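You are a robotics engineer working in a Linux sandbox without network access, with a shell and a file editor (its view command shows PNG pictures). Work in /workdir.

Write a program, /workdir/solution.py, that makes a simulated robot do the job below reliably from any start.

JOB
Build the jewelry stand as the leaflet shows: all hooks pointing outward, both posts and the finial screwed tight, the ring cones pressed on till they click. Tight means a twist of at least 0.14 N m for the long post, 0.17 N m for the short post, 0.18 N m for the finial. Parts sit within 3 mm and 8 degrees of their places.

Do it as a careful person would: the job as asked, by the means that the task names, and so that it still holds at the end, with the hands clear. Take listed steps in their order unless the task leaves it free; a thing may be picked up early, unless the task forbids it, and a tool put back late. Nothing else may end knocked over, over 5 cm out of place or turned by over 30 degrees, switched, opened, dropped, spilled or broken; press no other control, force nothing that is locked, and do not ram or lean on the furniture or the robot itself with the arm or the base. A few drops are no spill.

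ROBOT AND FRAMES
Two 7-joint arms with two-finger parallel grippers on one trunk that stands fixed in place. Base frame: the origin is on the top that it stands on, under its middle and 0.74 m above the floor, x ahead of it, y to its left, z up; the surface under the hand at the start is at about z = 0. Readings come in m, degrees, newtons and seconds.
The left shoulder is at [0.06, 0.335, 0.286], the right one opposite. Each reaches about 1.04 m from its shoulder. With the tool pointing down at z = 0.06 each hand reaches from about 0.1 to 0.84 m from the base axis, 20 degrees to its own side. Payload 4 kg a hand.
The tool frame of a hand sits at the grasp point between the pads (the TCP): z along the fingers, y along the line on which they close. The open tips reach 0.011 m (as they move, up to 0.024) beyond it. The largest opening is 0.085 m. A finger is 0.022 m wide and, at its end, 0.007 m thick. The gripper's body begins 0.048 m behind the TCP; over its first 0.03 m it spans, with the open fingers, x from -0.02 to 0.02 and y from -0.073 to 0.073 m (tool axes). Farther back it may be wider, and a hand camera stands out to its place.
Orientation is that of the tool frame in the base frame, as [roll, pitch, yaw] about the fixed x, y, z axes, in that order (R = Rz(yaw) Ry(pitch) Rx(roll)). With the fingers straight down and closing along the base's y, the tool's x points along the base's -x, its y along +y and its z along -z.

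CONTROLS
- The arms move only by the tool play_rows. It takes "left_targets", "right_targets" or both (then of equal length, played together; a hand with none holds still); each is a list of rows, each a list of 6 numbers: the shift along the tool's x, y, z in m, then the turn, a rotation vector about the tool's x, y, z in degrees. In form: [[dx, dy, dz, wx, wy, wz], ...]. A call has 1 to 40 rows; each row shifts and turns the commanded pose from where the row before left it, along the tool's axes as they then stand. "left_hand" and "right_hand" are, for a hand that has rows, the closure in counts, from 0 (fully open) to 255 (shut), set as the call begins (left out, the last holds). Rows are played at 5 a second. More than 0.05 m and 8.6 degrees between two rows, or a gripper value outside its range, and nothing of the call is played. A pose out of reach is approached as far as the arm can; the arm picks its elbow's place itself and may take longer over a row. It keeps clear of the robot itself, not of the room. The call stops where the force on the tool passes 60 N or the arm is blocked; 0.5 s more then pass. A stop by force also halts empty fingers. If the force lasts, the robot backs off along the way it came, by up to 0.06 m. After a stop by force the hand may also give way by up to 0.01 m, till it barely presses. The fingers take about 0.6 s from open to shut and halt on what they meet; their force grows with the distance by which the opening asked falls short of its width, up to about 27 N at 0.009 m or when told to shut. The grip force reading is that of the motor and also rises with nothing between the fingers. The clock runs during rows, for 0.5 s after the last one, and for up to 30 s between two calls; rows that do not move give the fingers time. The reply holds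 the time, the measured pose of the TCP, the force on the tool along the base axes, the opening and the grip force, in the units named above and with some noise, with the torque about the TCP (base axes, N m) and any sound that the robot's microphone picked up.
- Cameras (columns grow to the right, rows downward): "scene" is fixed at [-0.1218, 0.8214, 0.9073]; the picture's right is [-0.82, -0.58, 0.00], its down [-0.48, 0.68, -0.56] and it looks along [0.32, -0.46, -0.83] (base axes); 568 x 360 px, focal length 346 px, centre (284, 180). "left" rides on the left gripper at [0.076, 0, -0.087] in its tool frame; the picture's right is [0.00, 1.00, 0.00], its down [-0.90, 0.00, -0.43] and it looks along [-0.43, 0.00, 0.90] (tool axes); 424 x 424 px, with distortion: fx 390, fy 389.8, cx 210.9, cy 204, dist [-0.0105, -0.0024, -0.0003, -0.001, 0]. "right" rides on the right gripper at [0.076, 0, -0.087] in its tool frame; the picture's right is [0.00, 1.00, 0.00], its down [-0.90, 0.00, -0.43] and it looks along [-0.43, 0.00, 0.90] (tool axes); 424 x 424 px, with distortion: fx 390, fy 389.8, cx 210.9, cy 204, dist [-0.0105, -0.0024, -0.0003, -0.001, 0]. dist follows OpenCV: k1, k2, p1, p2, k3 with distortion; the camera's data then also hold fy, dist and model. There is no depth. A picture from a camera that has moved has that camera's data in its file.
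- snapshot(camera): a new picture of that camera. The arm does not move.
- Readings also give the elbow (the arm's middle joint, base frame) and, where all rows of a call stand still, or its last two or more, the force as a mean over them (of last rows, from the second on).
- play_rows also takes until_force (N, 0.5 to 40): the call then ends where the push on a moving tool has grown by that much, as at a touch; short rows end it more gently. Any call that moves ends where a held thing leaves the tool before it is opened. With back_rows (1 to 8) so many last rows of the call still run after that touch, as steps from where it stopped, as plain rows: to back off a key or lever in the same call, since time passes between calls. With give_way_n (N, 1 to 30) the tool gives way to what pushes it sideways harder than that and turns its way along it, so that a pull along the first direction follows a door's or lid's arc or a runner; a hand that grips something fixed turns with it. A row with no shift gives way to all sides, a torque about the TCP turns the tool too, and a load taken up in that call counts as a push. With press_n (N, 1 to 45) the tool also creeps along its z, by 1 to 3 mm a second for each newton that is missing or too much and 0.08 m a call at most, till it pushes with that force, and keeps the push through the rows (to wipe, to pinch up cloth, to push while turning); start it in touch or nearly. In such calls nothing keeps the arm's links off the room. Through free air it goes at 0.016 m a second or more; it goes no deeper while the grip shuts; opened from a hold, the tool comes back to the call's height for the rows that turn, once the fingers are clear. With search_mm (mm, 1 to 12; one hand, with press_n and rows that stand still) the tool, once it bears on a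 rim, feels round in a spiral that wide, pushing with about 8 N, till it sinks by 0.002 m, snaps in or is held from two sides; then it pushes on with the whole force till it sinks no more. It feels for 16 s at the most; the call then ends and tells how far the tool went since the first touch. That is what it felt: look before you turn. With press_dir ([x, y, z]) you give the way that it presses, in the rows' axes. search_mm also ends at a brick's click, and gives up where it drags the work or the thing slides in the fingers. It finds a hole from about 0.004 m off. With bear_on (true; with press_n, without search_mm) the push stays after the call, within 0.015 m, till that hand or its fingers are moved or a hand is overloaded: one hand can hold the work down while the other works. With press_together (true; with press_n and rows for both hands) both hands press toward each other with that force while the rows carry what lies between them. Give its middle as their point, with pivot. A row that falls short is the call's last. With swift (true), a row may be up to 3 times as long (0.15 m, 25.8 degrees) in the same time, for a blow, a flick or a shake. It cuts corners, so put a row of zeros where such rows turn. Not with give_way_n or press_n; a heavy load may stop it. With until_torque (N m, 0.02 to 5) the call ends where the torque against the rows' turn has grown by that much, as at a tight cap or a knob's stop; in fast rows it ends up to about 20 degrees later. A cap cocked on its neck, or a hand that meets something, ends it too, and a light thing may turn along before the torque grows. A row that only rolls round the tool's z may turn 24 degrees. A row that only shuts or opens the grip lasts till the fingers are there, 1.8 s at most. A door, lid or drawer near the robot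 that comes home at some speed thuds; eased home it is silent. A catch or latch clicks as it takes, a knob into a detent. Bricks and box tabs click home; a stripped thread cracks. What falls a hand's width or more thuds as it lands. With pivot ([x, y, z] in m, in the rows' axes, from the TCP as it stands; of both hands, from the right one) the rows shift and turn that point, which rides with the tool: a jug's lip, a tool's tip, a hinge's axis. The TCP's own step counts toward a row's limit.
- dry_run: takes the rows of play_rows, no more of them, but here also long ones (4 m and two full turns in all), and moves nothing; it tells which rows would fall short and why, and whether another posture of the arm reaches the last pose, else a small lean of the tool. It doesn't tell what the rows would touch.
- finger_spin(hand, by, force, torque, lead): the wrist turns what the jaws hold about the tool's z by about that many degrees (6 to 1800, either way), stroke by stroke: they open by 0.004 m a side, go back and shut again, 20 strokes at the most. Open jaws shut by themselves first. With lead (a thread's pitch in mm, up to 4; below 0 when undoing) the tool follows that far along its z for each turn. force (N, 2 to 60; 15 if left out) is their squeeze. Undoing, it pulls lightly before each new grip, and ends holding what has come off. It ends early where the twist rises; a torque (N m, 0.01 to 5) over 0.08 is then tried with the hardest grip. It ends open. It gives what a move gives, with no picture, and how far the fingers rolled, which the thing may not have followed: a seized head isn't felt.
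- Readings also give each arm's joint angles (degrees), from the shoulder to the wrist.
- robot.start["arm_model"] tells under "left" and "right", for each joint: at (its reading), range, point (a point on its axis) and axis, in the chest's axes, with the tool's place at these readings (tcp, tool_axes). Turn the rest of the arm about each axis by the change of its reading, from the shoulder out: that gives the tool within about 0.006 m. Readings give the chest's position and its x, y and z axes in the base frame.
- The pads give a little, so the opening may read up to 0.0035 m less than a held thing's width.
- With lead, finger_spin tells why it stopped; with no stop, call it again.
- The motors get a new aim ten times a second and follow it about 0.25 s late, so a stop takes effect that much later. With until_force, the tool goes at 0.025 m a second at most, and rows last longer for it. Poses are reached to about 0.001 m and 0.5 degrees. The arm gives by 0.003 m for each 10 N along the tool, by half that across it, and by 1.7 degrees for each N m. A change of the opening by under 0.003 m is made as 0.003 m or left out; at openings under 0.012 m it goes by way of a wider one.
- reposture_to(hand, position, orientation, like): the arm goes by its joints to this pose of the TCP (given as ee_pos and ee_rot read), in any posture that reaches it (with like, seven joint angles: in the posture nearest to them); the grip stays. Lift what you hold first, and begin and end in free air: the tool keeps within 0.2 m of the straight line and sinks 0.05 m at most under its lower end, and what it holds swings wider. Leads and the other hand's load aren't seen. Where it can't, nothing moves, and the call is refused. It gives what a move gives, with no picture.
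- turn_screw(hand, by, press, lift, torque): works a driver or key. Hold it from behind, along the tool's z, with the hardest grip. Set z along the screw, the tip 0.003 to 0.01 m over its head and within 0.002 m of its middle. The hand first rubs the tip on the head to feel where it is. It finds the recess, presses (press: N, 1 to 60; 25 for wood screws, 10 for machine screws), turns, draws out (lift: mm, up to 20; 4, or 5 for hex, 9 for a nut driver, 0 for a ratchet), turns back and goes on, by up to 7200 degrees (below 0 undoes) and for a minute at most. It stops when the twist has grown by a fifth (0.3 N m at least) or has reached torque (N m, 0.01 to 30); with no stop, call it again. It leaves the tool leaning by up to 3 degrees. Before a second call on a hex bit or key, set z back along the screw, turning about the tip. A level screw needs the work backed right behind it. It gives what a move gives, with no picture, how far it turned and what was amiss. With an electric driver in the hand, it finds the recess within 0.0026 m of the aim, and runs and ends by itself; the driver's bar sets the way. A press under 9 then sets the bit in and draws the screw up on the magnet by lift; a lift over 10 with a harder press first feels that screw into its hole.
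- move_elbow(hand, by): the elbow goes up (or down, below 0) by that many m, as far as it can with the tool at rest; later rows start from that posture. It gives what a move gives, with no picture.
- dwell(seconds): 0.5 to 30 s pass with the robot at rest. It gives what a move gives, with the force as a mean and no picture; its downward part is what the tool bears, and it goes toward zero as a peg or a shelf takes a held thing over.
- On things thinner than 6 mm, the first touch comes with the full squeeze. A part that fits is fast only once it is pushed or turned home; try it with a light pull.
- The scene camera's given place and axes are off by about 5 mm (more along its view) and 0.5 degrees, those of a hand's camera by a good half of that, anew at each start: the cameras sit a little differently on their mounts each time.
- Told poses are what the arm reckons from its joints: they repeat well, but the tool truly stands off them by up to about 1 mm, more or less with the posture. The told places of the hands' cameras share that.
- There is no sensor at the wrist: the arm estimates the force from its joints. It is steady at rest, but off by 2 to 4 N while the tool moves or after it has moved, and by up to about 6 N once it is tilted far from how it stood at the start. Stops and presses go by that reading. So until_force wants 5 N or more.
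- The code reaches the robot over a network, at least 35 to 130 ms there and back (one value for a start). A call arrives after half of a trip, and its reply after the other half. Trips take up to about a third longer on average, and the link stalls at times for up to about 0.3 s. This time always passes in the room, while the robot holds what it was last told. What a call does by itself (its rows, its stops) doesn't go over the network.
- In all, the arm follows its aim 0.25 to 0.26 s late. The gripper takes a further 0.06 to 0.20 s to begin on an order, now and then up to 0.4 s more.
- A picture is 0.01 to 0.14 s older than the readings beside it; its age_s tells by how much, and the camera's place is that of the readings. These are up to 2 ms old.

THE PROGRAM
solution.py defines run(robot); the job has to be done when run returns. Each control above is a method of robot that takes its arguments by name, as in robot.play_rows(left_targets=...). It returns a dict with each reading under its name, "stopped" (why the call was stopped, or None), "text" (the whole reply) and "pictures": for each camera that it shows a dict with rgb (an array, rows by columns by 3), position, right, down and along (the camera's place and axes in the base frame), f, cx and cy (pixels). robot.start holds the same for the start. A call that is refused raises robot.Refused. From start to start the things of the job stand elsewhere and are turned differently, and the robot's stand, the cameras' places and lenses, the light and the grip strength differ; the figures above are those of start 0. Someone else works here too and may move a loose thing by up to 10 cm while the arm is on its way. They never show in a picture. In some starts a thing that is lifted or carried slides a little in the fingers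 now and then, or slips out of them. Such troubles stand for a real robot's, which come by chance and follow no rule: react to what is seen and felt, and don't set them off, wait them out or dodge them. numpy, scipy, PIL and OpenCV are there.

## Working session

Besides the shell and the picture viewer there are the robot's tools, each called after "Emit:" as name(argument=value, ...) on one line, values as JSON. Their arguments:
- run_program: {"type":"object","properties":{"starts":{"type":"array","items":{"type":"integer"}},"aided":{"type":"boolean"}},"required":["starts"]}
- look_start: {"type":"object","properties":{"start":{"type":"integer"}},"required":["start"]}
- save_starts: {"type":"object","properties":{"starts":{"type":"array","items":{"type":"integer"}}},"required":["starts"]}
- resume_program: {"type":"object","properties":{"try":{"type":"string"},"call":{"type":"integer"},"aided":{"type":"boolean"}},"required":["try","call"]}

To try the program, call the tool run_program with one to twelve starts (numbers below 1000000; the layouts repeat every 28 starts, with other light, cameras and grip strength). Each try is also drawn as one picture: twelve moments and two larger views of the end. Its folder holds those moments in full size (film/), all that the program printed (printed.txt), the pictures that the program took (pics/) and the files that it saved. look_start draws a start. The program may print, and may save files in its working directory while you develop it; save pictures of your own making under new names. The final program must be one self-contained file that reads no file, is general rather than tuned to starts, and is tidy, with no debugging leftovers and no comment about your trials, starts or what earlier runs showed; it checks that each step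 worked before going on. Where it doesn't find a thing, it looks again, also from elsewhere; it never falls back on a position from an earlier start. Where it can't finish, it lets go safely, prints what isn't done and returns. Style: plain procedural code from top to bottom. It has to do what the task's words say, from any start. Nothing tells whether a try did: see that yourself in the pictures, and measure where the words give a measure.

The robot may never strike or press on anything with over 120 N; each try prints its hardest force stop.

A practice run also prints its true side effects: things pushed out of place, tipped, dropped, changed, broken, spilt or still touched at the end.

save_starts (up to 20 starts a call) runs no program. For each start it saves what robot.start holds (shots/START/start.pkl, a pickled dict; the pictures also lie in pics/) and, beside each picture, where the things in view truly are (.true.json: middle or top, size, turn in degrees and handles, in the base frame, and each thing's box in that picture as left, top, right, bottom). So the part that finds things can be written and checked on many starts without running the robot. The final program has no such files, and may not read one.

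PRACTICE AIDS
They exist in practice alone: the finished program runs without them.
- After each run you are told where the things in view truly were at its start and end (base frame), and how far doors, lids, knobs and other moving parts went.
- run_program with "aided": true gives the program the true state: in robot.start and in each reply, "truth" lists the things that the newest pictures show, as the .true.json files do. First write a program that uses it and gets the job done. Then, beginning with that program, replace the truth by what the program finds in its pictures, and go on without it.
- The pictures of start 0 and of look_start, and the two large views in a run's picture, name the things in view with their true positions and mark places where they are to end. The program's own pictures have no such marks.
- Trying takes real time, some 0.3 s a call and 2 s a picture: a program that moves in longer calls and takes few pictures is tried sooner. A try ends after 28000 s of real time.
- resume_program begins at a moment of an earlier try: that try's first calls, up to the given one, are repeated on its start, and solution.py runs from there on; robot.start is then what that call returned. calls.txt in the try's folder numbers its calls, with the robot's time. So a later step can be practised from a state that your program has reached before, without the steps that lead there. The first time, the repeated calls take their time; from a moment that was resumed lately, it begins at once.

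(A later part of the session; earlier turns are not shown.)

```bash
cd /workdir && wc -l src/*.py && cat b.sh build.sh && cat src/T_a.py && cat src/DEV.py && cat tt.py
```

```text
    52 src/DEV.py
    62 src/DEVOLD_motion.py
    30 src/T_a.py
    20 src/T_b.py
    17 src/T_survey.py
    93 src/a_base.py
   129 src/b_shapes.py
   212 src/c_pictures.py
   131 src/d_room.py
   193 src/e_motion.py
   176 src/f_finding.py
   170 src/g_survey.py
   213 src/h_grasps.py
   176 src/i_handling.py
   349 src/j_building.py
  2023 total
#!/bin/bash
# b.sh test-file 'python lines appended'
cd /workdir; ./build.sh src/DEV.py src/T_$1.py; shift; for l in "$@"; do echo "$l" >> solution.py; done
#!/bin/bash
# build.sh [extra files...] -> solution.py
cd /workdir && cat src/[a-z]_*.py "$@" > solution.py && python -m py_compile solution.py && wc -l solution.py
RESUME = None
KINDS = STEPS
MOST = {}
def run(robot):
    t0, left = time.time(), []
    try:
        if RESUME:
            restore(robot, RESUME)
        else:
            survey(begin(robot))
            note("FOUND", {k: n for k in SHAPE for n in [sum(t["kind"] == k for t in state["things"])] if n != COUNT[k]})
        for kind in KINDS:
            troubles = 0
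            while len(fitted(kind)) < MOST.get(kind, COUNT[kind]) and troubles < 6 + COUNT[kind]:
                checkpoint(kind)
                try: advance(kind)
                except Trouble as e:
                    troubles += 1
                    log("TROUBLE", e)
            if len(fitted(kind)) < MOST.get(kind, COUNT[kind]):
                left.append(kind)
                if state["held"] or COUNT[kind] == 1 and kind not in ("mirror", "dish"): break
        else:
            note("HUBS", [misalignment(h) for h in fitted("six-way hub", "four-way hub")])
            look_at(state["slab"]["pose"][:3, 3] + [0, 0, 0.1], 0.33)
    except Exception:
        log(traceback.format_exc())
        left.append("CRASH")
    checkpoint("end")
    print(left, round(state["reading"]["time"]), round(time.time() - t0))


# ======== development only
import pickle, time, traceback
LOG = open("log.txt", "w")
def log(*a):
    with np.printoptions(precision=4, suppress=True, linewidth=200):
        print("%7.1f" % state["reading"]["time"], *a, file=LOG, flush=True)
_call, _look = call, look
NCALL = [0]
def call(control, **arguments):
    NCALL[0] += 1
    try:
        r = _call(control, **arguments)
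    except Blocked as e:
        NCALL[0] -= 1
        log("  REFUSED", control, np.round(arguments.get("position", 0), 3), np.round(arguments.get("like", 0)), "from", np.round(state["reading"].get(str(arguments.get("hand")) + "_joint angles", 0)), e)
        raise
    except Trouble as e:
        log("  #%d DROP" % NCALL[0], control, [l for l in state["reading"]["text"].split("\n") if "stopped" in l or "heard" in l or "width" in l or "ee_pos" in l])
        raise
    h = arguments.get("hand") or ("left" if "left_targets" in arguments else "right")
    o = {k: v for k, v in arguments.items() if not k.endswith("targets") and k not in ("position", "orientation", "like", "hand")}
    extra = [l for l in r["text"].split("\n") if l and not l.startswith(("time", "left_", "right_", "chest")) and "joints allow" not in l]
    extra = [l.replace("the commanded pose now lies on the row's line, as far along as the tool got", "").replace("the force on the tool changed by as much as was asked", "FORCE") for l in extra]
    o = {k.replace("until_", "u").replace("left_", "").replace("right_", ""): v for k, v in o.items() if k != "press_dir"}
    dq = np.abs(np.array(r[h + "_joint angles"]) - arguments["like"]).max().round() if "like" in arguments else ""
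    log("  #%d" % NCALL[0], control[:6], h[0], o or "", r[h + "_ee_pos"], "F", r[h + "_ft_force"], "w", r[h + "_gripper_width"], dq, extra or "")
    return r
NPIC = [0]
def look(hand):
    NCALL[0] += 1
    r = state["robot"].snapshot(camera=hand)
    p = r["pictures"][hand]
    NPIC[0] += 1
    state["truth"] = r.get("truth")
    log("  #%d" % NCALL[0], "picture", NPIC[0], hand)
    pickle.dump({"hand": hand, "picture": p, "width": opening(hand), "truth": r.get("truth"),
                 "state": {k: state[k] for k in ("table tint", "mount", "mount error", "things", "held")}}, open("v%03d.pkl" % NPIC[0], "wb"))
    view, held = make_view(hand, p, opening(hand)), state["held"]
    if held:
        held["pose"] = view["tool"] @ held["grip"]
    return view | {"n": NPIC[0]}
def note(*a):
    log(*[round(float(x), 4) if isinstance(x, (float, np.floating)) else np.array(x) if isinstance(x, tuple) else x for x in a])
def checkpoint(name, **extra):
    log("CHECKPOINT", name, NCALL[0])
    pickle.dump(({k: v for k, v in state.items() if k != "robot"}, extra, NCALL[0], NPIC[0]), open("c%04d.pkl" % NCALL[0], "wb"))
def restore(robot, path):
    s, extra, NCALL[0], NPIC[0] = pickle.load(open(path, "rb"))
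    state.update({"examined": [], "failed": [], "hints": [], "heard": "", "last": None, "stand lost": False, "sweeps": 0, "rest": {hand: np.array([np.sign(SHOULDER[hand][1]) * 60, 0, 0, 70, 0, 100, 0]) for hand in HANDS}} | s, robot=robot)
    return extra
exec(open('dv.py').read())
def note(*a):
    if os.environ.get('V'): print(*a)
def checkpoint(*a,**k): pass
def load(f):
    s,_,n,_=pickle.load(open(f,'rb'));state.update(s)
def last(run): return sorted(glob.glob(f'runs/{run}/c*.pkl'))[-1]
def show(kind,steps): return steps and [(s["hand"][0], [i for i, g in enumerate(GRASPS[kind]) if g is s["grasp"]], s["skew"], round(s["cost"]), s["pose"][:2, 3].round(2).tolist()) for s in steps]
def dump(*kinds):
    for t in state['things']:
        if not kinds or t['kind'] in kinds: print(t['kind'],t['pose'][:3,3].round(3),'fit' if t['fitted'] else '', round(t.get('match',0),2), round(t.get('trust',0),2), 'z',t['pose'][:3,2].round(2),'x',t['pose'][:3,0].round(2))
def why(thing,poses,label,fits=False):
    pts={h:with_other_arm(obstacles(without=thing),h) for h in HANDS}
    for h in HANDS:
        out=[]
        for i,g in enumerate(GRASPS[thing['kind']]):
            if fits and not g['fits']: continue
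            c,j=reach_costs(h,g,np.array(poses))
            for k in np.flatnonzero(np.isfinite(c)):
                out.append((i,round(c[k]),round(1000*posture_clearance(h,j[k,0],g['shape'],pts[h])),round(1000*posture_clearance(h,j[k,1],OPEN_HAND,pts[h]))))
        print(label,h,sorted(out,key=lambda o:-min(o[2],o[3]))[:8])
```

```bash
cd /workdir && cat src/j_building.py
```

```text
# ---------------------------------------------------------------- building the stand

STEPS = ["mirror", "dish", "cone", "long post", "six-way hub", "long hook", "short post", "four-way hub", "short hook", "finial"]
SEATS = {
    "mirror": [shift(SLOT[0] / 1000, SLOT[1] / 1000, SLAB_TOP) @ turn("z", yaw) for yaw in (0, 180)],
    "dish": [shift(RING[0] / 1000, RING[1] / 1000, SLAB_TOP)],
    "cone": [shift(x / 1000, y / 1000, SLAB_TOP) for x, y in PEGS],
    "long post": [shift(z=SLAB_TOP)],
    "six-way hub": [shift(z=0.088) @ turn("z", yaw) for yaw in range(0, 360, 60)],
    "long hook": [turn("z", yaw) @ shift(0.04, 0, 0.101) for yaw in range(0, 360, 60)],
    "short post": [shift(z=0.114)],
    "four-way hub": [shift(z=0.154) @ turn("z", yaw) for yaw in range(0, 360, 90)],
    "short hook": [turn("z", yaw) @ shift(0.04, 0, 0.167) for yaw in range(0, 360, 90)],
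    "finial": [shift(z=0.18)],
}
ENTRY = {"mirror": 0.014, "dish": 0.006, "cone": 0.007, "long post": 0.012, "short post": 0.012, "finial": 0.012,
         "six-way hub": 0.038, "four-way hub": 0.038, "long hook": 0.0115, "short hook": 0.0115}
SCREWED = ("long post", "short post", "finial")
THREAD, PITCH, TIGHT = 0.005, 1.25, 0.26
CLAMPED = {"short post": "six-way hub", "finial": "four-way hub"}
DRAG = {"six-way hub": 1, "four-way hub": 3}
CARRIER = {"long hook": "six-way hub", "short hook": "four-way hub"}


def open_seats(kind):
    """The poses that are still to be filled by a part of this kind; those of hooks go with their hub."""
    seats = [state["slab"]["pose"] @ seat for seat in SEATS[kind]]
    if kind in CARRIER:
        hub = fitted(CARRIER[kind])[0]
        seats = [hub["pose"] @ inverse(SEATS[hub["kind"]][0]) @ seat for seat in SEATS[kind]]
    return [seat for seat in seats if all(gap(seat, thing["pose"])[0] > 0.015 for thing in fitted(kind))]


def nearest_seat(kind, pose):
    options = [option for seat in open_seats(kind) for option in alike(kind, seat, 2)]
    return min(options, key=lambda option: np.dot(gap(option, pose), [1000, 1]))


def insert(held, seat, attempt):
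    """Lowers the held part into its seat, feeling for it if need be; tells whether it went in.

    A hook is tried a little to either side instead, because rubbing on its socket would turn the hub."""
    hand, kind, entry = held["hand"], held["kind"], ENTRY[held["kind"]]
    stop = THREAD if kind in SCREWED else 0.0015 if kind == "cone" else 0
    sidesteps = [(0, 1.2, -1.2), (0.6, -0.6, 2.2, -2.2), (0,)][attempt] if kind in CARRIER else (0,)

    def height():
        note("at", (tool_pose(hand) @ held["grip"])[:3, 3] - seat[:3, 3])
        return (tool_pose(hand) @ held["grip"])[2, 3] - seat[2, 3] - stop

    move(hand, raised(seat @ inverse(held["grip"]), entry + 0.014), step=0.012)
    for sidestep in sidesteps:
        tool = seat @ shift(y=sidestep / 1000) @ inverse(held["grip"])
        if not move(hand, raised(tool, entry + 0.004), step=0.003, until_force=8 if sidestep == sidesteps[0] else 30)["stopped"]:
            move(hand, *[raised(tool, entry - depth / 1000) for depth in range(-2, 4)], raised(tool, stop - 0.003), step=0.002, until_force=7)
        if height() < entry - stop - 0.002:
            break
    else:
        if len(sidesteps) > 1:
            return False
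    for _ in range(2):
        if height() < 0.0025:
            return True
        play(hand, [STILL] * 10, press_n=8, press_dir=(-tool[2, :3]).tolist(), search_mm=3 + 2 * attempt)
        if height() > entry - stop - 0.002:
            break
    return height() < 0.0025


def screw_tight(part):
    """Turns a part down its thread till it bears, then tightens it; gives the twist that was reached."""
    state["held"], rolled, reached, torque = None, 0, 0, TIGHT
    for _ in range(9):
        reply = call("finger_spin", hand=part["hand"], by=1100, torque=0.1, lead=PITCH)
        rolled += reply.get("fingers rolled", 0)
        if "twist" in str(reply["stopped"]):
            if "twist" in str(call("finger_spin", hand=part["hand"], by=60, torque=torque)["stopped"]):
                return torque
            reached, torque = 0.1, max(torque - 0.02, 0.21)
        if rolled > 2800:
            break
    return reached


def press_on(hand, spot, force, step=0.0015):
    """Presses straight down on a spot with shut fingers."""
    if opening(hand) > 0.002:
        set_jaws(hand, 0)
    tool = tool_pose(hand)
    lean = -tool[2, :3]
    corner = 0.0053 * lean + [0.00575 * np.clip(lean[0] / 0.3, -1, 1), 0, tip_reach(0) - 0.0053]
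    touch = shift(*(spot - apply(tool, corner))) @ tool
    move(hand, raised(touch, 0.003), step=0.004)
    move(hand, raised(touch, -0.02), step=step, until_force=force)
    note("pressed", tool_pose(hand)[:3, 3] - touch[:3, 3])
    move(hand, raised(touch, 0.02), step=0.008)


def press_cone(cone):
    """Presses on a cone's tip, harder each time, till it clicks."""
    for force, step in ((22, 0.0015), (36, 0.0015), (40, 0.003)):
        if "snap" not in state["heard"]:
            press_on(cone["hand"], apply(cone["pose"], [0, 0, SHAPE["cone"][0][:, 2].max()]), force, step)
    if "snap" not in state["heard"]: note("NO SNAP")


def seen_in_seat(part, views):
    """The pose that some views show for a fitted part: its seat, or stuck above it; None if it is not there."""
    seat, sights = part["pose"], [sight_of(view, part) for view in views]
    _, match, shown = fit(sights, seat, (0.5, 0.5, 0.7, 2, 2, 3), None, (5, 3, 2))
    guesses = [seat @ shift(z=height) for height in (0.003, 0.006, 0.009, 0.012)]
    guesses += [seat @ turn("x", tilt) @ shift(z=height) for tilt in (15, -15, 30, -30) for height in (0.005, 0.009) if part["kind"] in HOOKS]
    stuck, better, _ = best_fit(sights, guesses, (1, 1, 2, 4, 4, 4), None, (8, 5, 3, 2))
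    note("sits", part["kind"], match, shown, "stuck", better, stuck[:3, 3] - seat[:3, 3], gap(stuck, seat)[1])
    if better > max(0.55, match + 0.15) and stuck[2, 3] > seat[2, 3] + 0.002:
        return stuck
    return seat if match > 0.45 else None


def make_sure(part, place):
    """Checks that a part has stayed in its seat, in doubt from two sides. A hook that stands proud is pressed down."""
    hand, kind = part["hand"], part["kind"]
    for _ in range(3):
        open_jaws(hand)
        views = [look(hand)]
        track_stand(views[0], part["pose"][:3, 3])
        if seen_in_seat(part, views) is part["pose"]:
            return
        views.append(look_at(middle_of(part), 0.27))
        track_stand(views[1], part["pose"][:3, 3])
        pose = seen_in_seat(part, views)
        if pose is None:
            forget(part)
            raise Trouble(f"the {kind} did not stay in its seat")
        if pose is part["pose"] or kind in (*SCREWED, "cone"):
            return
        if kind not in CARRIER or gap(pose, part["pose"])[1] > 12:
            break
        approach(place)
        press_on(hand, apply(pose, [0, 0, 0.018]), 8)
        rise(hand, 0.03)
    part.update(pose=pose, fitted=False, trust=CERTAIN)
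    raise Trouble(f"the {kind} is stuck above its seat")


def fit_part(place):
    """Puts the held part into its seat and makes it fast. One that has slid in the fingers is first gripped anew."""
    held = state["held"]
    hand, kind = held["hand"], held["kind"]
    approach(place)
    state["heard"] = ""
    for attempt in range(3):
        view = look(hand)
        track_stand(view, place["pose"][:3, 3])
        if not measure_grip(view) and kind != "mirror" and held.get("regrips", 0) < 2:
            held.update(grasp=held["grasp"] | {"fits": False}, regrips=held.get("regrips", 0) + 1)
            raise Trouble(f"the {kind} sits badly in the fingers")
        seat = nearest_seat(kind, place["pose"])
        checkpoint("seat")
        if insert(held, seat, attempt):
            break
        move(hand, raised(tool_pose(hand), 0.02), raised(seat @ inverse(held["grip"]), HOVER), step=0.01)
    else:
        held.update(grasp=held["grasp"] | {"fits": kind == "mirror"}, regrips=0)
        raise Trouble(f"the {kind} does not go into its seat")
    held.update(pose=seat, fitted=True)
    if kind in SCREWED:
        held["twist"] = screw_tight(held)
        note("TWIST", held["twist"])
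    let_go(held, 0.072 if kind == "cone" else HOVER)
    if kind == "cone":
        press_cone(held)
    make_sure(held, place)
    if held.get("twist") == 0:
        held["fitted"] = False
        raise Trouble(f"the {kind} does not catch its thread")


def turn_hub(hub, angle):
    """Grips a fitted hub from above and turns it, with its hooks, about the post."""
    steps = plan(hub, [hub["pose"] @ turn("z", angle)])
    if not steps:
        raise Trouble(f"the {hub['kind']} cannot be reached")
    note("TURN", angle)
    grip(hub, steps[0])
    axis, tool = hub["pose"][:3, 3], tool_pose(hub["hand"])
    move(hub["hand"], *[about(axis, part) @ tool for part in np.linspace(0, angle, int(abs(angle) / 5) + 2)[1:]])
    move_things(tier(hub), about(axis, heading((tool_pose(hub["hand"]) @ inverse(tool))[:3, 0])))
    let_go(hub)
    open_jaws(hub["hand"])
    track_stand(look(hub["hand"]), axis)


def misalignment(hub):
    return wrap(heading(state["slab"]["pose"][:3, 0]) - heading(hub["pose"][:3, 0]), PERIOD[hub["kind"]])


def check_fitted(parts, spot):
    """Makes sure that some fitted parts are all still there; one that several views do not show is struck off."""
    for _ in range(3):
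        view = look_at(spot, 0.3)
        track_stand(view, spot)
        parts = [part for part in parts if seen_in_seat(part, [view]) is None]
        if not parts:
            return
    for part in parts:
        forget(part)
    raise Trouble(f"a {parts[0]['kind']} has left its seat")


def align_hub(hub):
    """Turns a hub into line with the slab, allowing for the screw on top to drag it along a little."""
    check_fitted(tier(hub)[1:], apply(hub["pose"], [0, 0, 0.02]))
    hub["turns"], angle = hub.get("turns", 0) + 1, misalignment(hub) + DRAG[hub["kind"]]
    hub["aligned"] = abs(angle) < 0.6 + 0.6 * hub["turns"]
    note("ALIGN", angle)
    if not hub["aligned"]:
        turn_hub(hub, angle)


def deliver(kind):
    """Carries the held part to its seat or to where it is gripped anew."""
    held = state["held"]
    steps = held["kind"] == kind and plan(held, open_seats(kind))
    if steps and len(steps) == 2:
        return fit_part(steps[1])
    steps = steps or plan(held)
    if not steps:
        state["failed"].clear()
        raise Trouble(f"there is nowhere to put the {held['kind']}")
    put_down(steps[1])


def helpful_turn(hook):
    """An angle by which to turn a hook's hub so that a free socket can be reached, or None."""
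    hub = fitted(CARRIER[hook["kind"]])[0]
    parts, period = tier(hub), PERIOD[hub["kind"]]
    for angle in sorted(misalignment(hub) + np.arange(-180, 180, period / 2), key=abs)[1:]:
        change = about(hub["pose"][:3, 3], angle)
        move_things(parts, change)
        steps = plan(hook, open_seats(hook["kind"]))
        move_things(parts, inverse(change))
        if steps and plan(hub, [change @ hub["pose"]]):
            return angle
    return None


def make_way(thing):
    """For a part that cannot be fitted as things stand: turns its hub, looks at it again, or moves a neighbour away."""
    angle = thing["kind"] in HOOKS and plan(thing) and helpful_turn(thing)
    if angle:
        return turn_hub(fitted(CARRIER[thing["kind"]])[0], angle)
    thing["snags"] = thing.get("snags", 0) + 1
    if thing["snags"] % 2:
        state["failed"].clear()
        view, thing["trust"] = look_at(middle_of(thing), 0.3), thing["trust"] * (thing["trust"] == CERTAIN)
        update_things(view)
        if not thing["trust"]:
            forget(thing)
        return None
    distances = [(np.linalg.norm(middle_of(other) - middle_of(thing)), other) for other in loose() if other is not thing]
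    for distance, other in sorted(distances, key=lambda entry: entry[0]):
        steps = distance < 0.1 and plan(other)
        if steps:
            return take(other, steps[0])
    return search_for(thing["kind"])


def fetch(kind):
    """Picks up the part of this kind that is easiest to fit."""
    options = []
    for thing in sorted(loose(kind), key=lambda other: (other is not state["last"], -other["trust"])):
        steps = plan(thing, open_seats(kind))
        if steps:
            options.append((sum(step["cost"] + REGRIP_COST / 2 for step in steps) + 1000 * (1 - thing["match"]), thing, steps))
            if thing is state["last"]:
                break
    if options:
        _, thing, steps = min(options, key=lambda option: option[0])
        note("PLAN", kind, [(s["hand"][0], [i for i, g in enumerate(GRASPS[kind]) if g is s["grasp"]], s["skew"], round(s["cost"]), s["pose"][:2, 3].round(2).tolist()) for s in steps])
        return take(thing, steps[0])
    make_way(min(loose(kind), key=lambda thing: (thing.get("snags", 0), -thing["match"])))
    raise Trouble(f"there was no way to fit a {kind}")


def examine_oddities(kind, views, most):
    """While a part is missing, takes a close look at the things in some views that might be it."""
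    spots = [(match, spot) for view in views for match, odd_kind, spot in view["oddities"] if odd_kind == kind]
    for _ in range(most):
        taken = cKDTree([middle_of(thing) for thing in state["things"]] + state["examined"][-6:])
        spots = [(match, spot) for match, spot in spots if taken.query(spot)[0] > 0.03]
        if spots and known(kind) < COUNT[kind]:
            state["examined"].append(max(spots, key=lambda entry: entry[0])[1])
            examine(kind, state["examined"][-1])


def follow_hint():
    """Looks for a part that has gone missing near where it was last known."""
    (kind, spot), views = state["hints"].pop(), []
    for distance in (0.38, 0.5, 0.45):
        if known(kind) < COUNT[kind]:
            views.append(look_at(spot, distance))
            update_things(views[-1])
    examine_oddities(kind, views, 2)


def search_for(kind):
    state["sweeps"] += 1
    views = sweep_table([], state["sweeps"] % 3)
    for view in views:
        update_things(view)
    examine_oddities(kind, views, 4)
    raise Trouble(f"a {kind} was missing")


def find_stand_again():
    """Finds the slab after it has been shifted."""
    slab = state["slab"]["pose"]
    view = look_at(slab[:3, 3], 0.5)
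    free = usable_pixels(view, []) & ~cv2.dilate(tidy(view["brass"] + view["pink"] + view["teal"] > 0.5, 1), disc(2))
    poses = [thing["pose"] @ turn("z", yaw) for thing in search(view, "marble", free) for yaw in (0, 180)]
    pose = min(poses, key=lambda option: np.dot(gap(option, slab), [1000, 1]), default=None)
    if pose is None or gap(pose, slab)[0] > 0.15:
        raise Trouble("the slab is not where it was")
    note("SLAB", pose[:3, 3] - slab[:3, 3], gap(pose, slab))
    guesses = [level(pose @ shift(x=step / 1000) @ inverse(slab), slab[:3, 3]) for step in (0, 20, -20, 40, -40)]
    fits = [fit_brass(view, fitted(), guess, pose[:3, 3], (5, 5, 0.3, 0.1, 0.1, 2), placed(SHAPE["slab"], slab)) for guess in guesses]
    move_things(fitted(), level(max(fits, key=lambda option: option[1])[0], slab[:3, 3]))
    state["stand lost"] = False
    track_stand(view, pose[:3, 3])


def advance(kind):
    """Does the next thing that is needed to fit a part of this kind."""
    hubs = [hub for hub in fitted(CLAMPED.get(kind)) if not hub.get("aligned")]
    if state["stand lost"]:
        find_stand_again()
    elif state["held"]:
        deliver(kind)
    elif state["hints"]:
        follow_hint()
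    elif hubs:
        align_hub(hubs[0])
    elif loose(kind):
        fetch(kind)
    else:
        search_for(kind)
```

```bash
cd /workdir && cat src/a_base.py src/g_survey.py src/i_handling.py
```

```text
from itertools import islice

import cv2
import numpy as np
from scipy.spatial import ConvexHull, cKDTree
from scipy.spatial.transform import Rotation

HANDS = ("left", "right")
OTHER = {"left": "right", "right": "left"}
SHOULDER = {"left": np.array([0.06, 0.33, 0.286]), "right": np.array([0.06, -0.33, 0.286])}
JOINT_SIGN = {"left": np.array([-1, 1, 1, 1, 1, 1, 1]), "right": np.array([1, 1, -1, 1, -1, 1, -1])}
UPPER_ARM, FOREARM, WRIST_TO_TCP = 0.4208, 0.3144, 0.3095
OPEN = 0.0853
STILL = [0.0] * 6

state = {}


# ---------------------------------------------------------------- poses

def shift(x=0.0, y=0.0, z=0.0):
    pose = np.eye(4)
    pose[:3, 3] = x, y, z
    return pose


def turn(axis, degrees):
    i, j = {"x": (1, 2), "y": (2, 0), "z": (0, 1)}[axis]
    cos, sin = np.cos(np.radians(degrees)), np.sin(np.radians(degrees))
    pose = np.eye(4)
    pose[i, i], pose[i, j], pose[j, i], pose[j, j] = cos, -sin, sin, cos
    return pose


def make_pose(position, axes):
    pose = np.eye(4)
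    pose[:3, :3], pose[:3, 3] = axes, position
    return pose


def inverse(pose):
    return make_pose(-pose[:3, :3].T @ pose[:3, 3], pose[:3, :3].T)


def apply(pose, points):
    return np.asarray(points) @ pose[:3, :3].T + pose[:3, 3]


def twist_pose(twist):
    return make_pose(twist[:3], Rotation.from_rotvec(twist[3:]).as_matrix())


def gap(a, b):
    """Distance in metres and angle in degrees between two poses."""
    cos = (np.trace(a[:3, :3].T @ b[:3, :3]) - 1) / 2
    return np.linalg.norm(a[:3, 3] - b[:3, 3]), np.degrees(np.arccos(np.clip(cos, -1, 1)))


def heading(vector):
    return np.degrees(np.arctan2(vector[1], vector[0]))


def wrap(degrees, period=360):
    return (degrees + period / 2) % period - period / 2


# ---------------------------------------------------------------- arm kinematics

def arm_chain(hand, joints):
    """Elbow, wrist and tool pose for joint angles that are all counted about +z and +y."""
    upper = shift(*SHOULDER[hand]) @ turn("z", joints[0]) @ turn("y", joints[1]) @ shift(z=UPPER_ARM)
    lower = upper @ turn("z", joints[2]) @ turn("y", joints[3]) @ shift(z=FOREARM)
    tool = lower @ turn("z", joints[4]) @ turn("y", joints[5]) @ turn("z", joints[6] + 180) @ shift(z=WRIST_TO_TCP)
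    return upper[:3, 3], lower[:3, 3], tool


def solve_arm(hand, tools, room=6):
    """For each of many tool poses, the two elbow-up postures; NaN where out of reach or too near the wrist's limits."""
    reach = tools[:, :3, 3] - WRIST_TO_TCP * tools[:, :3, 2] - SHOULDER[hand]
    span = np.linalg.norm(reach, axis=1)
    bend = np.arccos(np.clip((span ** 2 - UPPER_ARM ** 2 - FOREARM ** 2) / (2 * UPPER_ARM * FOREARM), -1, 1))
    rise = np.arccos(np.clip((span ** 2 + UPPER_ARM ** 2 - FOREARM ** 2) / (2 * UPPER_ARM * span), -1, 1))
    swing, lean = np.arctan2(reach[:, 1], reach[:, 0]), np.arccos(reach[:, 2] / span) - rise
    wrist = Rotation.from_euler("ZY", np.c_[swing, lean + bend]).as_matrix().transpose(0, 2, 1) @ tools[:, :3, :3]
    first = np.degrees(np.c_[swing, lean, 0 * lean, bend, np.arctan2(wrist[:, 1, 2], wrist[:, 0, 2]),
                             np.arccos(wrist[:, 2, 2].clip(-1, 1)), np.arctan2(-wrist[:, 2, 1], wrist[:, 2, 0])])
    both = np.stack([first, wrap(first * [1, 1, 1, 1, 1, -1, 1] + [0, 0, 0, 0, 180, 0, 180])], 1)
    usable = (np.abs(both[..., 4:]) < np.array([175, 117, 175]) - room).all(2) & (np.abs(span - 0.4895) < 0.2375)[:, None]
    return np.where(usable[..., None], both, np.nan)


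def postures(hand, tool, room=10):
    return sorted([joints for joints in solve_arm(hand, tool[None], room)[0] if np.isfinite(joints[0])], key=lambda joints: abs(joints[4]))


# ---------------------------------------------------------------- surveying the table

def begin(robot):
    state.update({"robot": robot, "reading": robot.start, "table tint": {}, "mount": {}, "mount error": {}, "lens": {},
                  "things": [], "eyes": [], "examined": [], "slab": None, "held": None, "parked": set(), "least room": 0.001, "failed": [], "hints": [], "heard": "", "last": None, "stand lost": False, "sweeps": 0,
                  "leaflet": np.zeros((0, 3)), "rest": {hand: np.array([np.sign(SHOULDER[hand][1]) * 60, 0, 0, 70, 0, 100, 0]) for hand in HANDS},
                  "clutter": np.zeros(len(FINE_GRID), bool), "table": np.array([SHOULDER[hand][:2] for hand in HANDS])})
    views = [make_view("scene", robot.start["pictures"]["scene"])]
    for hand in HANDS:
        state["mount"][hand] = inverse(tool_pose(hand)) @ told_eye(robot.start["pictures"][hand])
        views.append(make_view(hand, robot.start["pictures"][hand], opening(hand)))
        state["lens"][hand] = views[-1]["lens"]
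    for view in views:
        widen_table(view)
    return views


def expected_view(hand, tool):
    return {"eye": tool @ state["mount"][hand], "lens": state["lens"][hand]}


def well_shown(view, points):
    pixels = project(view, points) - view["lens"][:2, 2]
    return (np.abs(pixels).max(1) < 165) & ((pixels[:, 1] < 50) | (np.abs(pixels[:, 0]) < 100))


def lookouts(attempt):
    """High postures all round a shoulder, from which the camera sees the table near it and far from it."""
    return [np.array([swing + 5 * attempt, lean + 6 * attempt, 0, bend - 6 * attempt, 0, 180 - lean - bend - tilt, 0])
            for swing in range(-135, 136, 15) for lean, bend, tilt in ((-28, 108, 12), (-22, 108, 36), (5, 78, 36))]


def sweep_table(earlier, attempt):
    """Takes pictures from above until they cover the table within reach; what was hidden gets a second picture."""
    cells, views = grid(0.02, 0), []
    reach = cKDTree([SHOULDER[hand][:2] for hand in HANDS]).query(cells[:, :2])[0]
    cells = cells[(reach < 0.8) & (FEET.query(cells[:, :2])[0] > 0.06)]
    need = np.ones(len(cells))
    for hand in HANDS:
        use(hand)
        open_jaws(hand)
        options, shape = lookouts(attempt), hand_shape(OPEN)
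        while True:
            wanted = need * (inside(cells, state["edges"]) > 0.03) * (cells[:, 1] > -0.03 if hand == "left" else 1)
            points = with_other_arm(obstacles(), hand)
            gains = [wanted[well_shown(expected_view(hand, arm_chain(hand, joints)[2]), cells)].sum()
                     * (posture_clearance(hand, joints, shape, points) > 0.02) for joints in options]
            if max(gains) < 30:
                break
            best = options.pop(np.argmax([gain / (150 + effort(hand, joints)) for gain, joints in zip(gains, options)]))
            try:
                travel(hand, best)
            except Trouble:
                continue
            views.append(look(hand))
            widen_table(views[-1])
            hidden = (pick_pixels(views[-1]["pale"], project(views[-1], cells)) > 0) & (need == 1)
            need = np.where(well_shown(views[-1], cells), 0.5 * hidden, need)
        if hand not in state["mount error"]:
            calibrate(hand, earlier + views)
    return views


def look_at(spot, distance, hands=HANDS, row=-0.05):
    """Takes a picture of a spot from a side that has not been used lately. The row tells where in the picture it shall lie."""
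    hands, options = [state["held"]["hand"]] if state["held"] else hands, []
    for hand in hands:
        aim = apply(state["mount"][hand], [0, row * distance, distance])
        for yaw in range(0, 360, 20):
            for lean in (0, 12, -12, 24, -30):
                tool = shift(*spot) @ turn("z", yaw) @ turn("y", 180 + lean) @ shift(*-aim)
                eye = apply(tool, state["mount"][hand][:3, 3])
                stale = sum(np.linalg.norm(eye - earlier) < 0.4 * distance for earlier in state["eyes"][-6:])
                options += [(effort(hand, joints) + 4 * abs(lean - 40 * max(row, 0)) + 300 * stale, hand, joints, eye) for joints in postures(hand, tool)]
    points = {hand: with_other_arm(obstacles(), hand) for hand in hands}
    for _, hand, joints, eye in sorted(options, key=lambda option: option[0]):
        high = points[hand][points[hand][:, 2] > spot[2] + 0.06]
        blocked = (cKDTree(np.linspace(spot, eye, 20)).query(high[:, :3])[0] < high[:, 3] + 0.015).any()
        if not blocked and posture_clearance(hand, joints, OPEN_HAND, points[hand]) > 0.02:
            use(hand)
            travel(hand, joints)
            if not state["held"]:
                open_jaws(hand)
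            state["eyes"].append(eye)
            return look(hand)
    raise Trouble("there is no place to look from")


def examine(kind, spot):
    """Looks from two sides for a part that may lie askew or on something."""
    others = [thing for thing in state["things"] if thing["fitted"] or np.linalg.norm(middle_of(thing) - spot) > 0.025]
    seen = [(view, usable_pixels(view, others)) for view in [look_at(spot, 0.28) for _ in range(2)]]
    around = placed([lathe((0, 75), (40, 75))], shift(*spot[:2]))
    near, far = [(view[COLOUR[kind]] * silhouette(view, around) - 0.3).astype(np.float32) * free for view, free in seen]
    attitudes = [turn("y", pitch) @ turn("x", roll) for pitch in (0, 30, -30, 65, -65) for roll in range(0, 360, 45)]
    if kind in ROUND:
        attitudes = [turn("y", pitch) for pitch in range(0, 181, 15)]
    rests, view, fits = RESTS[kind] + [resting(kind, attitude) for attitude in attitudes], seen[0][0], []
    for _, pose in best_overlays(view, near, project(view, spot[None])[0], [(kind, rest) for rest in rests], 0, 0.6)[:16]:
        ray = view["eye"][:3, 3] - apply(pose, MIDDLE[kind])
        lifted = [shift(*ray * height / ray[2]) @ pose for height in np.arange(-0.008, 0.04, 0.004)]
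        pose = max(lifted, key=lambda option: (far * silhouette(seen[1][0], placed(SHAPE[kind], option))).sum())
        fits.append(fit_loose(kind, pose, (4, 4, 4, 10, 10, 10), *seen))
    pose, match, _ = max(fits, key=lambda result: result[1] * (result[2] > 0.5), default=(None, 0, 0))
    note("EXAMINED", kind, match, pose if pose is None else pose[:3, 2:].ravel())
    if match > 0.6 and right_metal(view, kind, silhouette(view, placed(SHAPE[kind], pose))):
        found = {"kind": kind, "pose": pose, "fitted": False, "match": match, "trust": CERTAIN}
        state["things"] = [thing for thing in state["things"] if thing["fitted"] or not same_place(thing, found)] + [found]


def calibrate(hand, views):
    """Finds out how a camera truly sits, from the outline of its own fingers against bare table."""
    cells = grid(0.02, 0)
    bare = sum(pick_pixels(bare_table(view), project(view, cells)) for view in views) > 0
    reach = np.linalg.norm(cells[:, :2] - SHOULDER[hand][:2], axis=1)
    room = cKDTree(cells[~bare]).query(cells)[0] - np.maximum(reach - 0.55, 0)
    for _ in range(3):
        spot = cells[np.argmax(room)]
        room[np.linalg.norm(cells - spot, axis=1) < 0.1] = -1
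        sights, view = [], look_at(spot, 0.42, [hand], row=0.3)
        for width in (0.05, 0.015, None):
            view["eye"] = state["mount"][hand]
            background = cv2.dilate(bare_table(view), disc(40))
            sights.append((view, "finger", pads(view["width"]), background & ~silhouette(view, finger_links(view["width"]))))
            if width:
                set_jaws(hand, width)
                view = look(hand)
        set_jaws(hand, OPEN)
        tool, match, _ = fit(sights, np.eye(4), (4, 4, 4, 0.2, 0.2, 0.2), state["mount"][hand], (20, 14, 8, 4, 3, 2))
        if match > 0.8:
            break
    state["mount error"][hand] = inverse(state["mount"][hand]) @ inverse(tool) @ state["mount"][hand]
    return match


def survey(views):
    """Finds the slab, the leaflet and the parts."""
    for attempt in range(3):
        views += sweep_table(views, attempt)
        for view in views:
            aim_view(view)
        pose = find_slab(views)
        if pose is not None:
            break
    else:
        raise Trouble("the slab is nowhere to be seen")
    state["slab"] = {"kind": "slab", "pose": pose, "fitted": True}
    state["things"].append(state["slab"])
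    map_leaflet(views)
    for view in views:
        aim_view(view)
        update_things(view)
    check_doubtful_things()


def check_doubtful_things():
    """Takes a second look at parts that were poorly seen or of which there seem to be too many."""
    for _ in range(8):
        surplus = [kind for kind in SHAPE if known(kind) > COUNT[kind]]
        doubtful = [thing for thing in loose() if thing.get("looks", 0) < 2 and (thing["trust"] < 0.6 or thing["kind"] in surplus)]
        if not doubtful:
            break
        thing = min(doubtful, key=lambda other: other["trust"])
        thing["looks"] = thing.get("looks", 0) + 1
        trust = thing["trust"]
        update_things(look_at(middle_of(thing), 0.36))
        if thing["trust"] == trust and thing["kind"] in surplus and trust < 0.6:
            forget(thing)


# ---------------------------------------------------------------- measuring from close by

def sight_of(view, thing):
    """A sight of one part, without the edges that it shares with the stand's parts of the same colour."""
    colour = COLOUR[thing["kind"]]
    others = silhouette(view, solids_of([other for other in fitted() if other is not thing and (colour == "metal" or COLOUR[other["kind"]] == colour)]))
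    own = cv2.dilate(silhouette(view, solids_of([thing])), disc(1))
    return view, colour if colour == "pink" else "sharp", SHAPE[thing["kind"]], view["free"] & (own | ~cv2.dilate(others, disc(3)))


def measure_grip(view):
    """Finds out how the held part sits between the fingers, and tells whether that is still as it was gripped."""
    held = state["held"]
    frame, sights = view["tool"] @ shift(z=tip_reach(view["width"]) - 0.007), [(view, "sharp", SHAPE[held["kind"]], view["free"])]
    local, stiff = inverse(frame) @ held["pose"], held["kind"] == "mirror"
    pose, match, _ = fit(sights, held["pose"], (0.4, 0.2, 0.4, 0.3, 0.3 if stiff else 1, 0.3), frame, (4, 3, 2))
    note("grip", held["kind"], match, (inverse(frame) @ pose @ inverse(local))[:3, 3])
    if match < 0.75:
        steps = np.linspace(-0.008, 0.008, 5)
        guesses = [frame @ shift(x, 0, z) @ turn("y", angle) @ local for x in steps for z in steps for angle in ((0,) if stiff else (0, 15, -15))]
        slid, better, _ = best_fit(sights, guesses, (2, 0.2, 2, 0.3, 2 if stiff else 5, 0.3), frame, (7, 4, 3, 2))
        note("loosely", better, (inverse(frame) @ slid @ inverse(local))[:3, 3], gap(slid, held["pose"])[1])
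        if better > max(match + 0.18, 0.62):
            pose, match = slid, better
    if match < 0.5 or abs(view["width"] - held["width"]) > 0.0025:
        note("DOUBTFUL")
        return False
    distance, angle = gap(inverse(frame) @ pose @ inverse(local), np.eye(4))
    held["pose"], held["grip"] = pose, inverse(view["tool"]) @ pose
    if distance > 0.002 or angle > 5: note("SLID")
    return distance < 0.002 and angle < 5


def move_things(things, change):
    for thing in things:
        thing["pose"] = change @ thing["pose"]


def level(change, near):
    """The level part of a change of pose, as it acts near a point."""
    return shift(*apply(change, near)[:2]) @ turn("z", heading(change[:3, 0])) @ shift(*-near[:2])


def tier(hub):
    """A fitted hub and the hooks on it."""
    return [hub] + fitted("long hook" if hub["kind"] == "six-way hub" else "short hook")


def fit_brass(view, things, change, near, play, *marble):
    """The change of pose that brings some of the stand's parts onto their edges in a view."""
    covers = [thing for thing in fitted("dish", "cone", "short hook") + [state["held"]] if thing]
    free = view["free"] & ~cv2.dilate(silhouette(view, solids_of(covers)), disc(4))
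    solids = solids_of([thing for thing in things if thing["kind"] not in ("dish", "cone", "short hook")])
    rest = solids_of([thing for thing in fitted() if not any(thing is other for other in things)])
    mask = cv2.dilate(silhouette(view, placed(solids, change)), disc(1))
    sights = [(view, "brass", solids, free & (mask | ~cv2.dilate(silhouette(view, rest), disc(3))))]
    sights += [(view, "marble", outline, free & ~cv2.dilate(mask, disc(4))) for outline in marble]
    return fit(sights, change, play, shift(*near), (14, 9, 5, 3, 2))


def about(point, degrees):
    return shift(*point) @ turn("z", degrees) @ shift(*-point)


def track_hub(view, guesses):
    """Finds out how far the top hub has turned on its post."""
    for hub in fitted("six-way hub", "four-way hub")[-1:]:
        axis = hub["pose"][:3, 3]
        fits = [fit_brass(view, tier(hub), about(axis, angle), axis, (0.4, 0.4, 0.1, 0.1, 0.1, 8)) for angle in guesses]
        change, match, shown = max(fits, key=lambda option: option[1])
        note("hub", match, shown, apply(change, axis) - axis, heading(change[:3, 0]))
        if match > 0.4 and shown > 0.15:
            move_things(tier(hub), level(change, axis))


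def track_stand(view, near):
    """Brings the stand's pose, and the turn of its top hub, up to date with a view that shows a spot on it."""
    track_hub(view, (0, 10, -10, 22, -22))
    change, match, shown = fit_brass(view, fitted(), np.eye(4), near, (3, 3, 0.3, 0.1, 0.1, 1), placed(SHAPE["slab"], state["slab"]["pose"]))
    note("stand", match, shown, apply(change, near) - near, heading(change[:3, 0]))
    if match < 0.35:
        state["stand lost"] = True
        raise Trouble("the stand does not look as expected")
    move_things(fitted(), level(change, near))
    track_hub(view, (0,))


# ---------------------------------------------------------------- taking and putting down

def avoid(step):
    state["failed"].append((step["hand"], step["pose"] @ step["grasp"]["tool"]))


def approach(step):
    """Takes the arm to the posture above a pick or a place; one that it cannot get to is not planned again."""
    try:
        use(step["hand"])
        travel(step["hand"], step["joints"])
    except Blocked:
        avoid(step)
        raise


def rise(hand, height=HOVER):
    tool = tool_pose(hand)
    move(hand, raised(tool, 0.016), raised(tool, height), step=0.012)


def spot_part(thing, view):
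    """Makes sure that a part is where it was thought to be, and measures its pose."""
    kind = thing["kind"]
    if thing["fitted"]:
        return track_stand(view, thing["pose"][:3, 3])
    update_things(view)
    if thing["kind"] != kind or not any(other is thing for other in loose()):
        raise Trouble(f"the {kind} is not where it was")
    thing["pose"], match, shown = fit_loose(kind, thing["pose"], (4, 4, 0.3, 0.2, 0.2, 6), (view, usable_pixels(view, fitted())))
    note("spot", kind, match, shown, thing["pose"][:3, 3])
    if match < (0.45 if thing["trust"] == CERTAIN else 0.62) or shown < 0.4:
        forget(thing)
        examine(kind, middle_of(thing))
        raise Trouble(f"the {kind} does not look as expected")


def grip(thing, pick):
    """Looks at a part from close by and closes the jaws on it."""
    hand, grasp, kind = pick["hand"], pick["grasp"], thing["kind"]
    approach(pick)
    open_jaws(hand)
    spot_part(thing, look(hand))
    pose = min(alike(kind, skewed(thing, pick["skew"]), 1), key=lambda option: gap(option, pick["pose"])[1])
    distance, angle = gap(pose, pick["pose"])
    if distance > 0.012 or angle > 12:
        raise Trouble(f"the {kind} lies otherwise than expected")
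    tool, width = pose @ grasp["tool"], grasp["width"] + grasp["gape"] + SKEW_GAPE * bool(pick["skew"])
    if clearance(tool, hand_shape(width), with_other_arm(obstacles(without=thing), hand)) < state["least room"] - 0.0005:
        avoid(pick)
        raise Trouble(f"there is no room to grip the {kind}")
    move(hand, raised(tool, 0.05), raised(tool, 0.03), width=width, step=0.007)
    if not move(hand, tool, step=0.004, until_force=10)["stopped"] and gap(tool, tool_pose(hand))[0] < 0.003:
        set_jaws(hand, 0)
    note("gripped", opening(hand), grasp["width"], apply(inverse(tool), tool_pose(hand)[:3, 3]))
    if not -0.005 < opening(hand) - grasp["width"] < 0.002:
        set_jaws(hand, width)
        rise(hand)
        avoid(pick)
        raise Trouble(f"the {kind} was not gripped well")
    offset = apply(inverse(tool_pose(hand)), tool[:3, 3]) * [1, 0, 1]
    thing.update(hand=hand, grasp=grasp, grip=shift(*offset) @ inverse(grasp["tool"]), width=opening(hand))


def take(thing, pick):
    grip(thing, pick)
    state["held"], state["last"], thing["fitted"] = thing, thing, False
    rise(pick["hand"])


def let_go(thing, height=HOVER):
    """Opens the jaws a little and lifts the hand clear of a part."""
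    state["held"], thing["trust"] = None, 0.3
    if opening(thing["hand"]) < thing["width"] + 0.004:
        set_jaws(thing["hand"], thing["width"] + thing["grasp"]["gape"])
    rise(thing["hand"], height)


def put_down(place):
    held = state["held"]
    approach(place)
    measure_grip(look(held["hand"]))
    tool = place["pose"] @ inverse(held["grip"])
    if not move(held["hand"], raised(tool, 0.04), raised(tool, 0.004), step=0.005, until_force=8)["stopped"]:
        move(held["hand"], raised(tool, -0.0005), step=0.001, until_force=6)
    held["pose"] = place["pose"]
    let_go(held)
```

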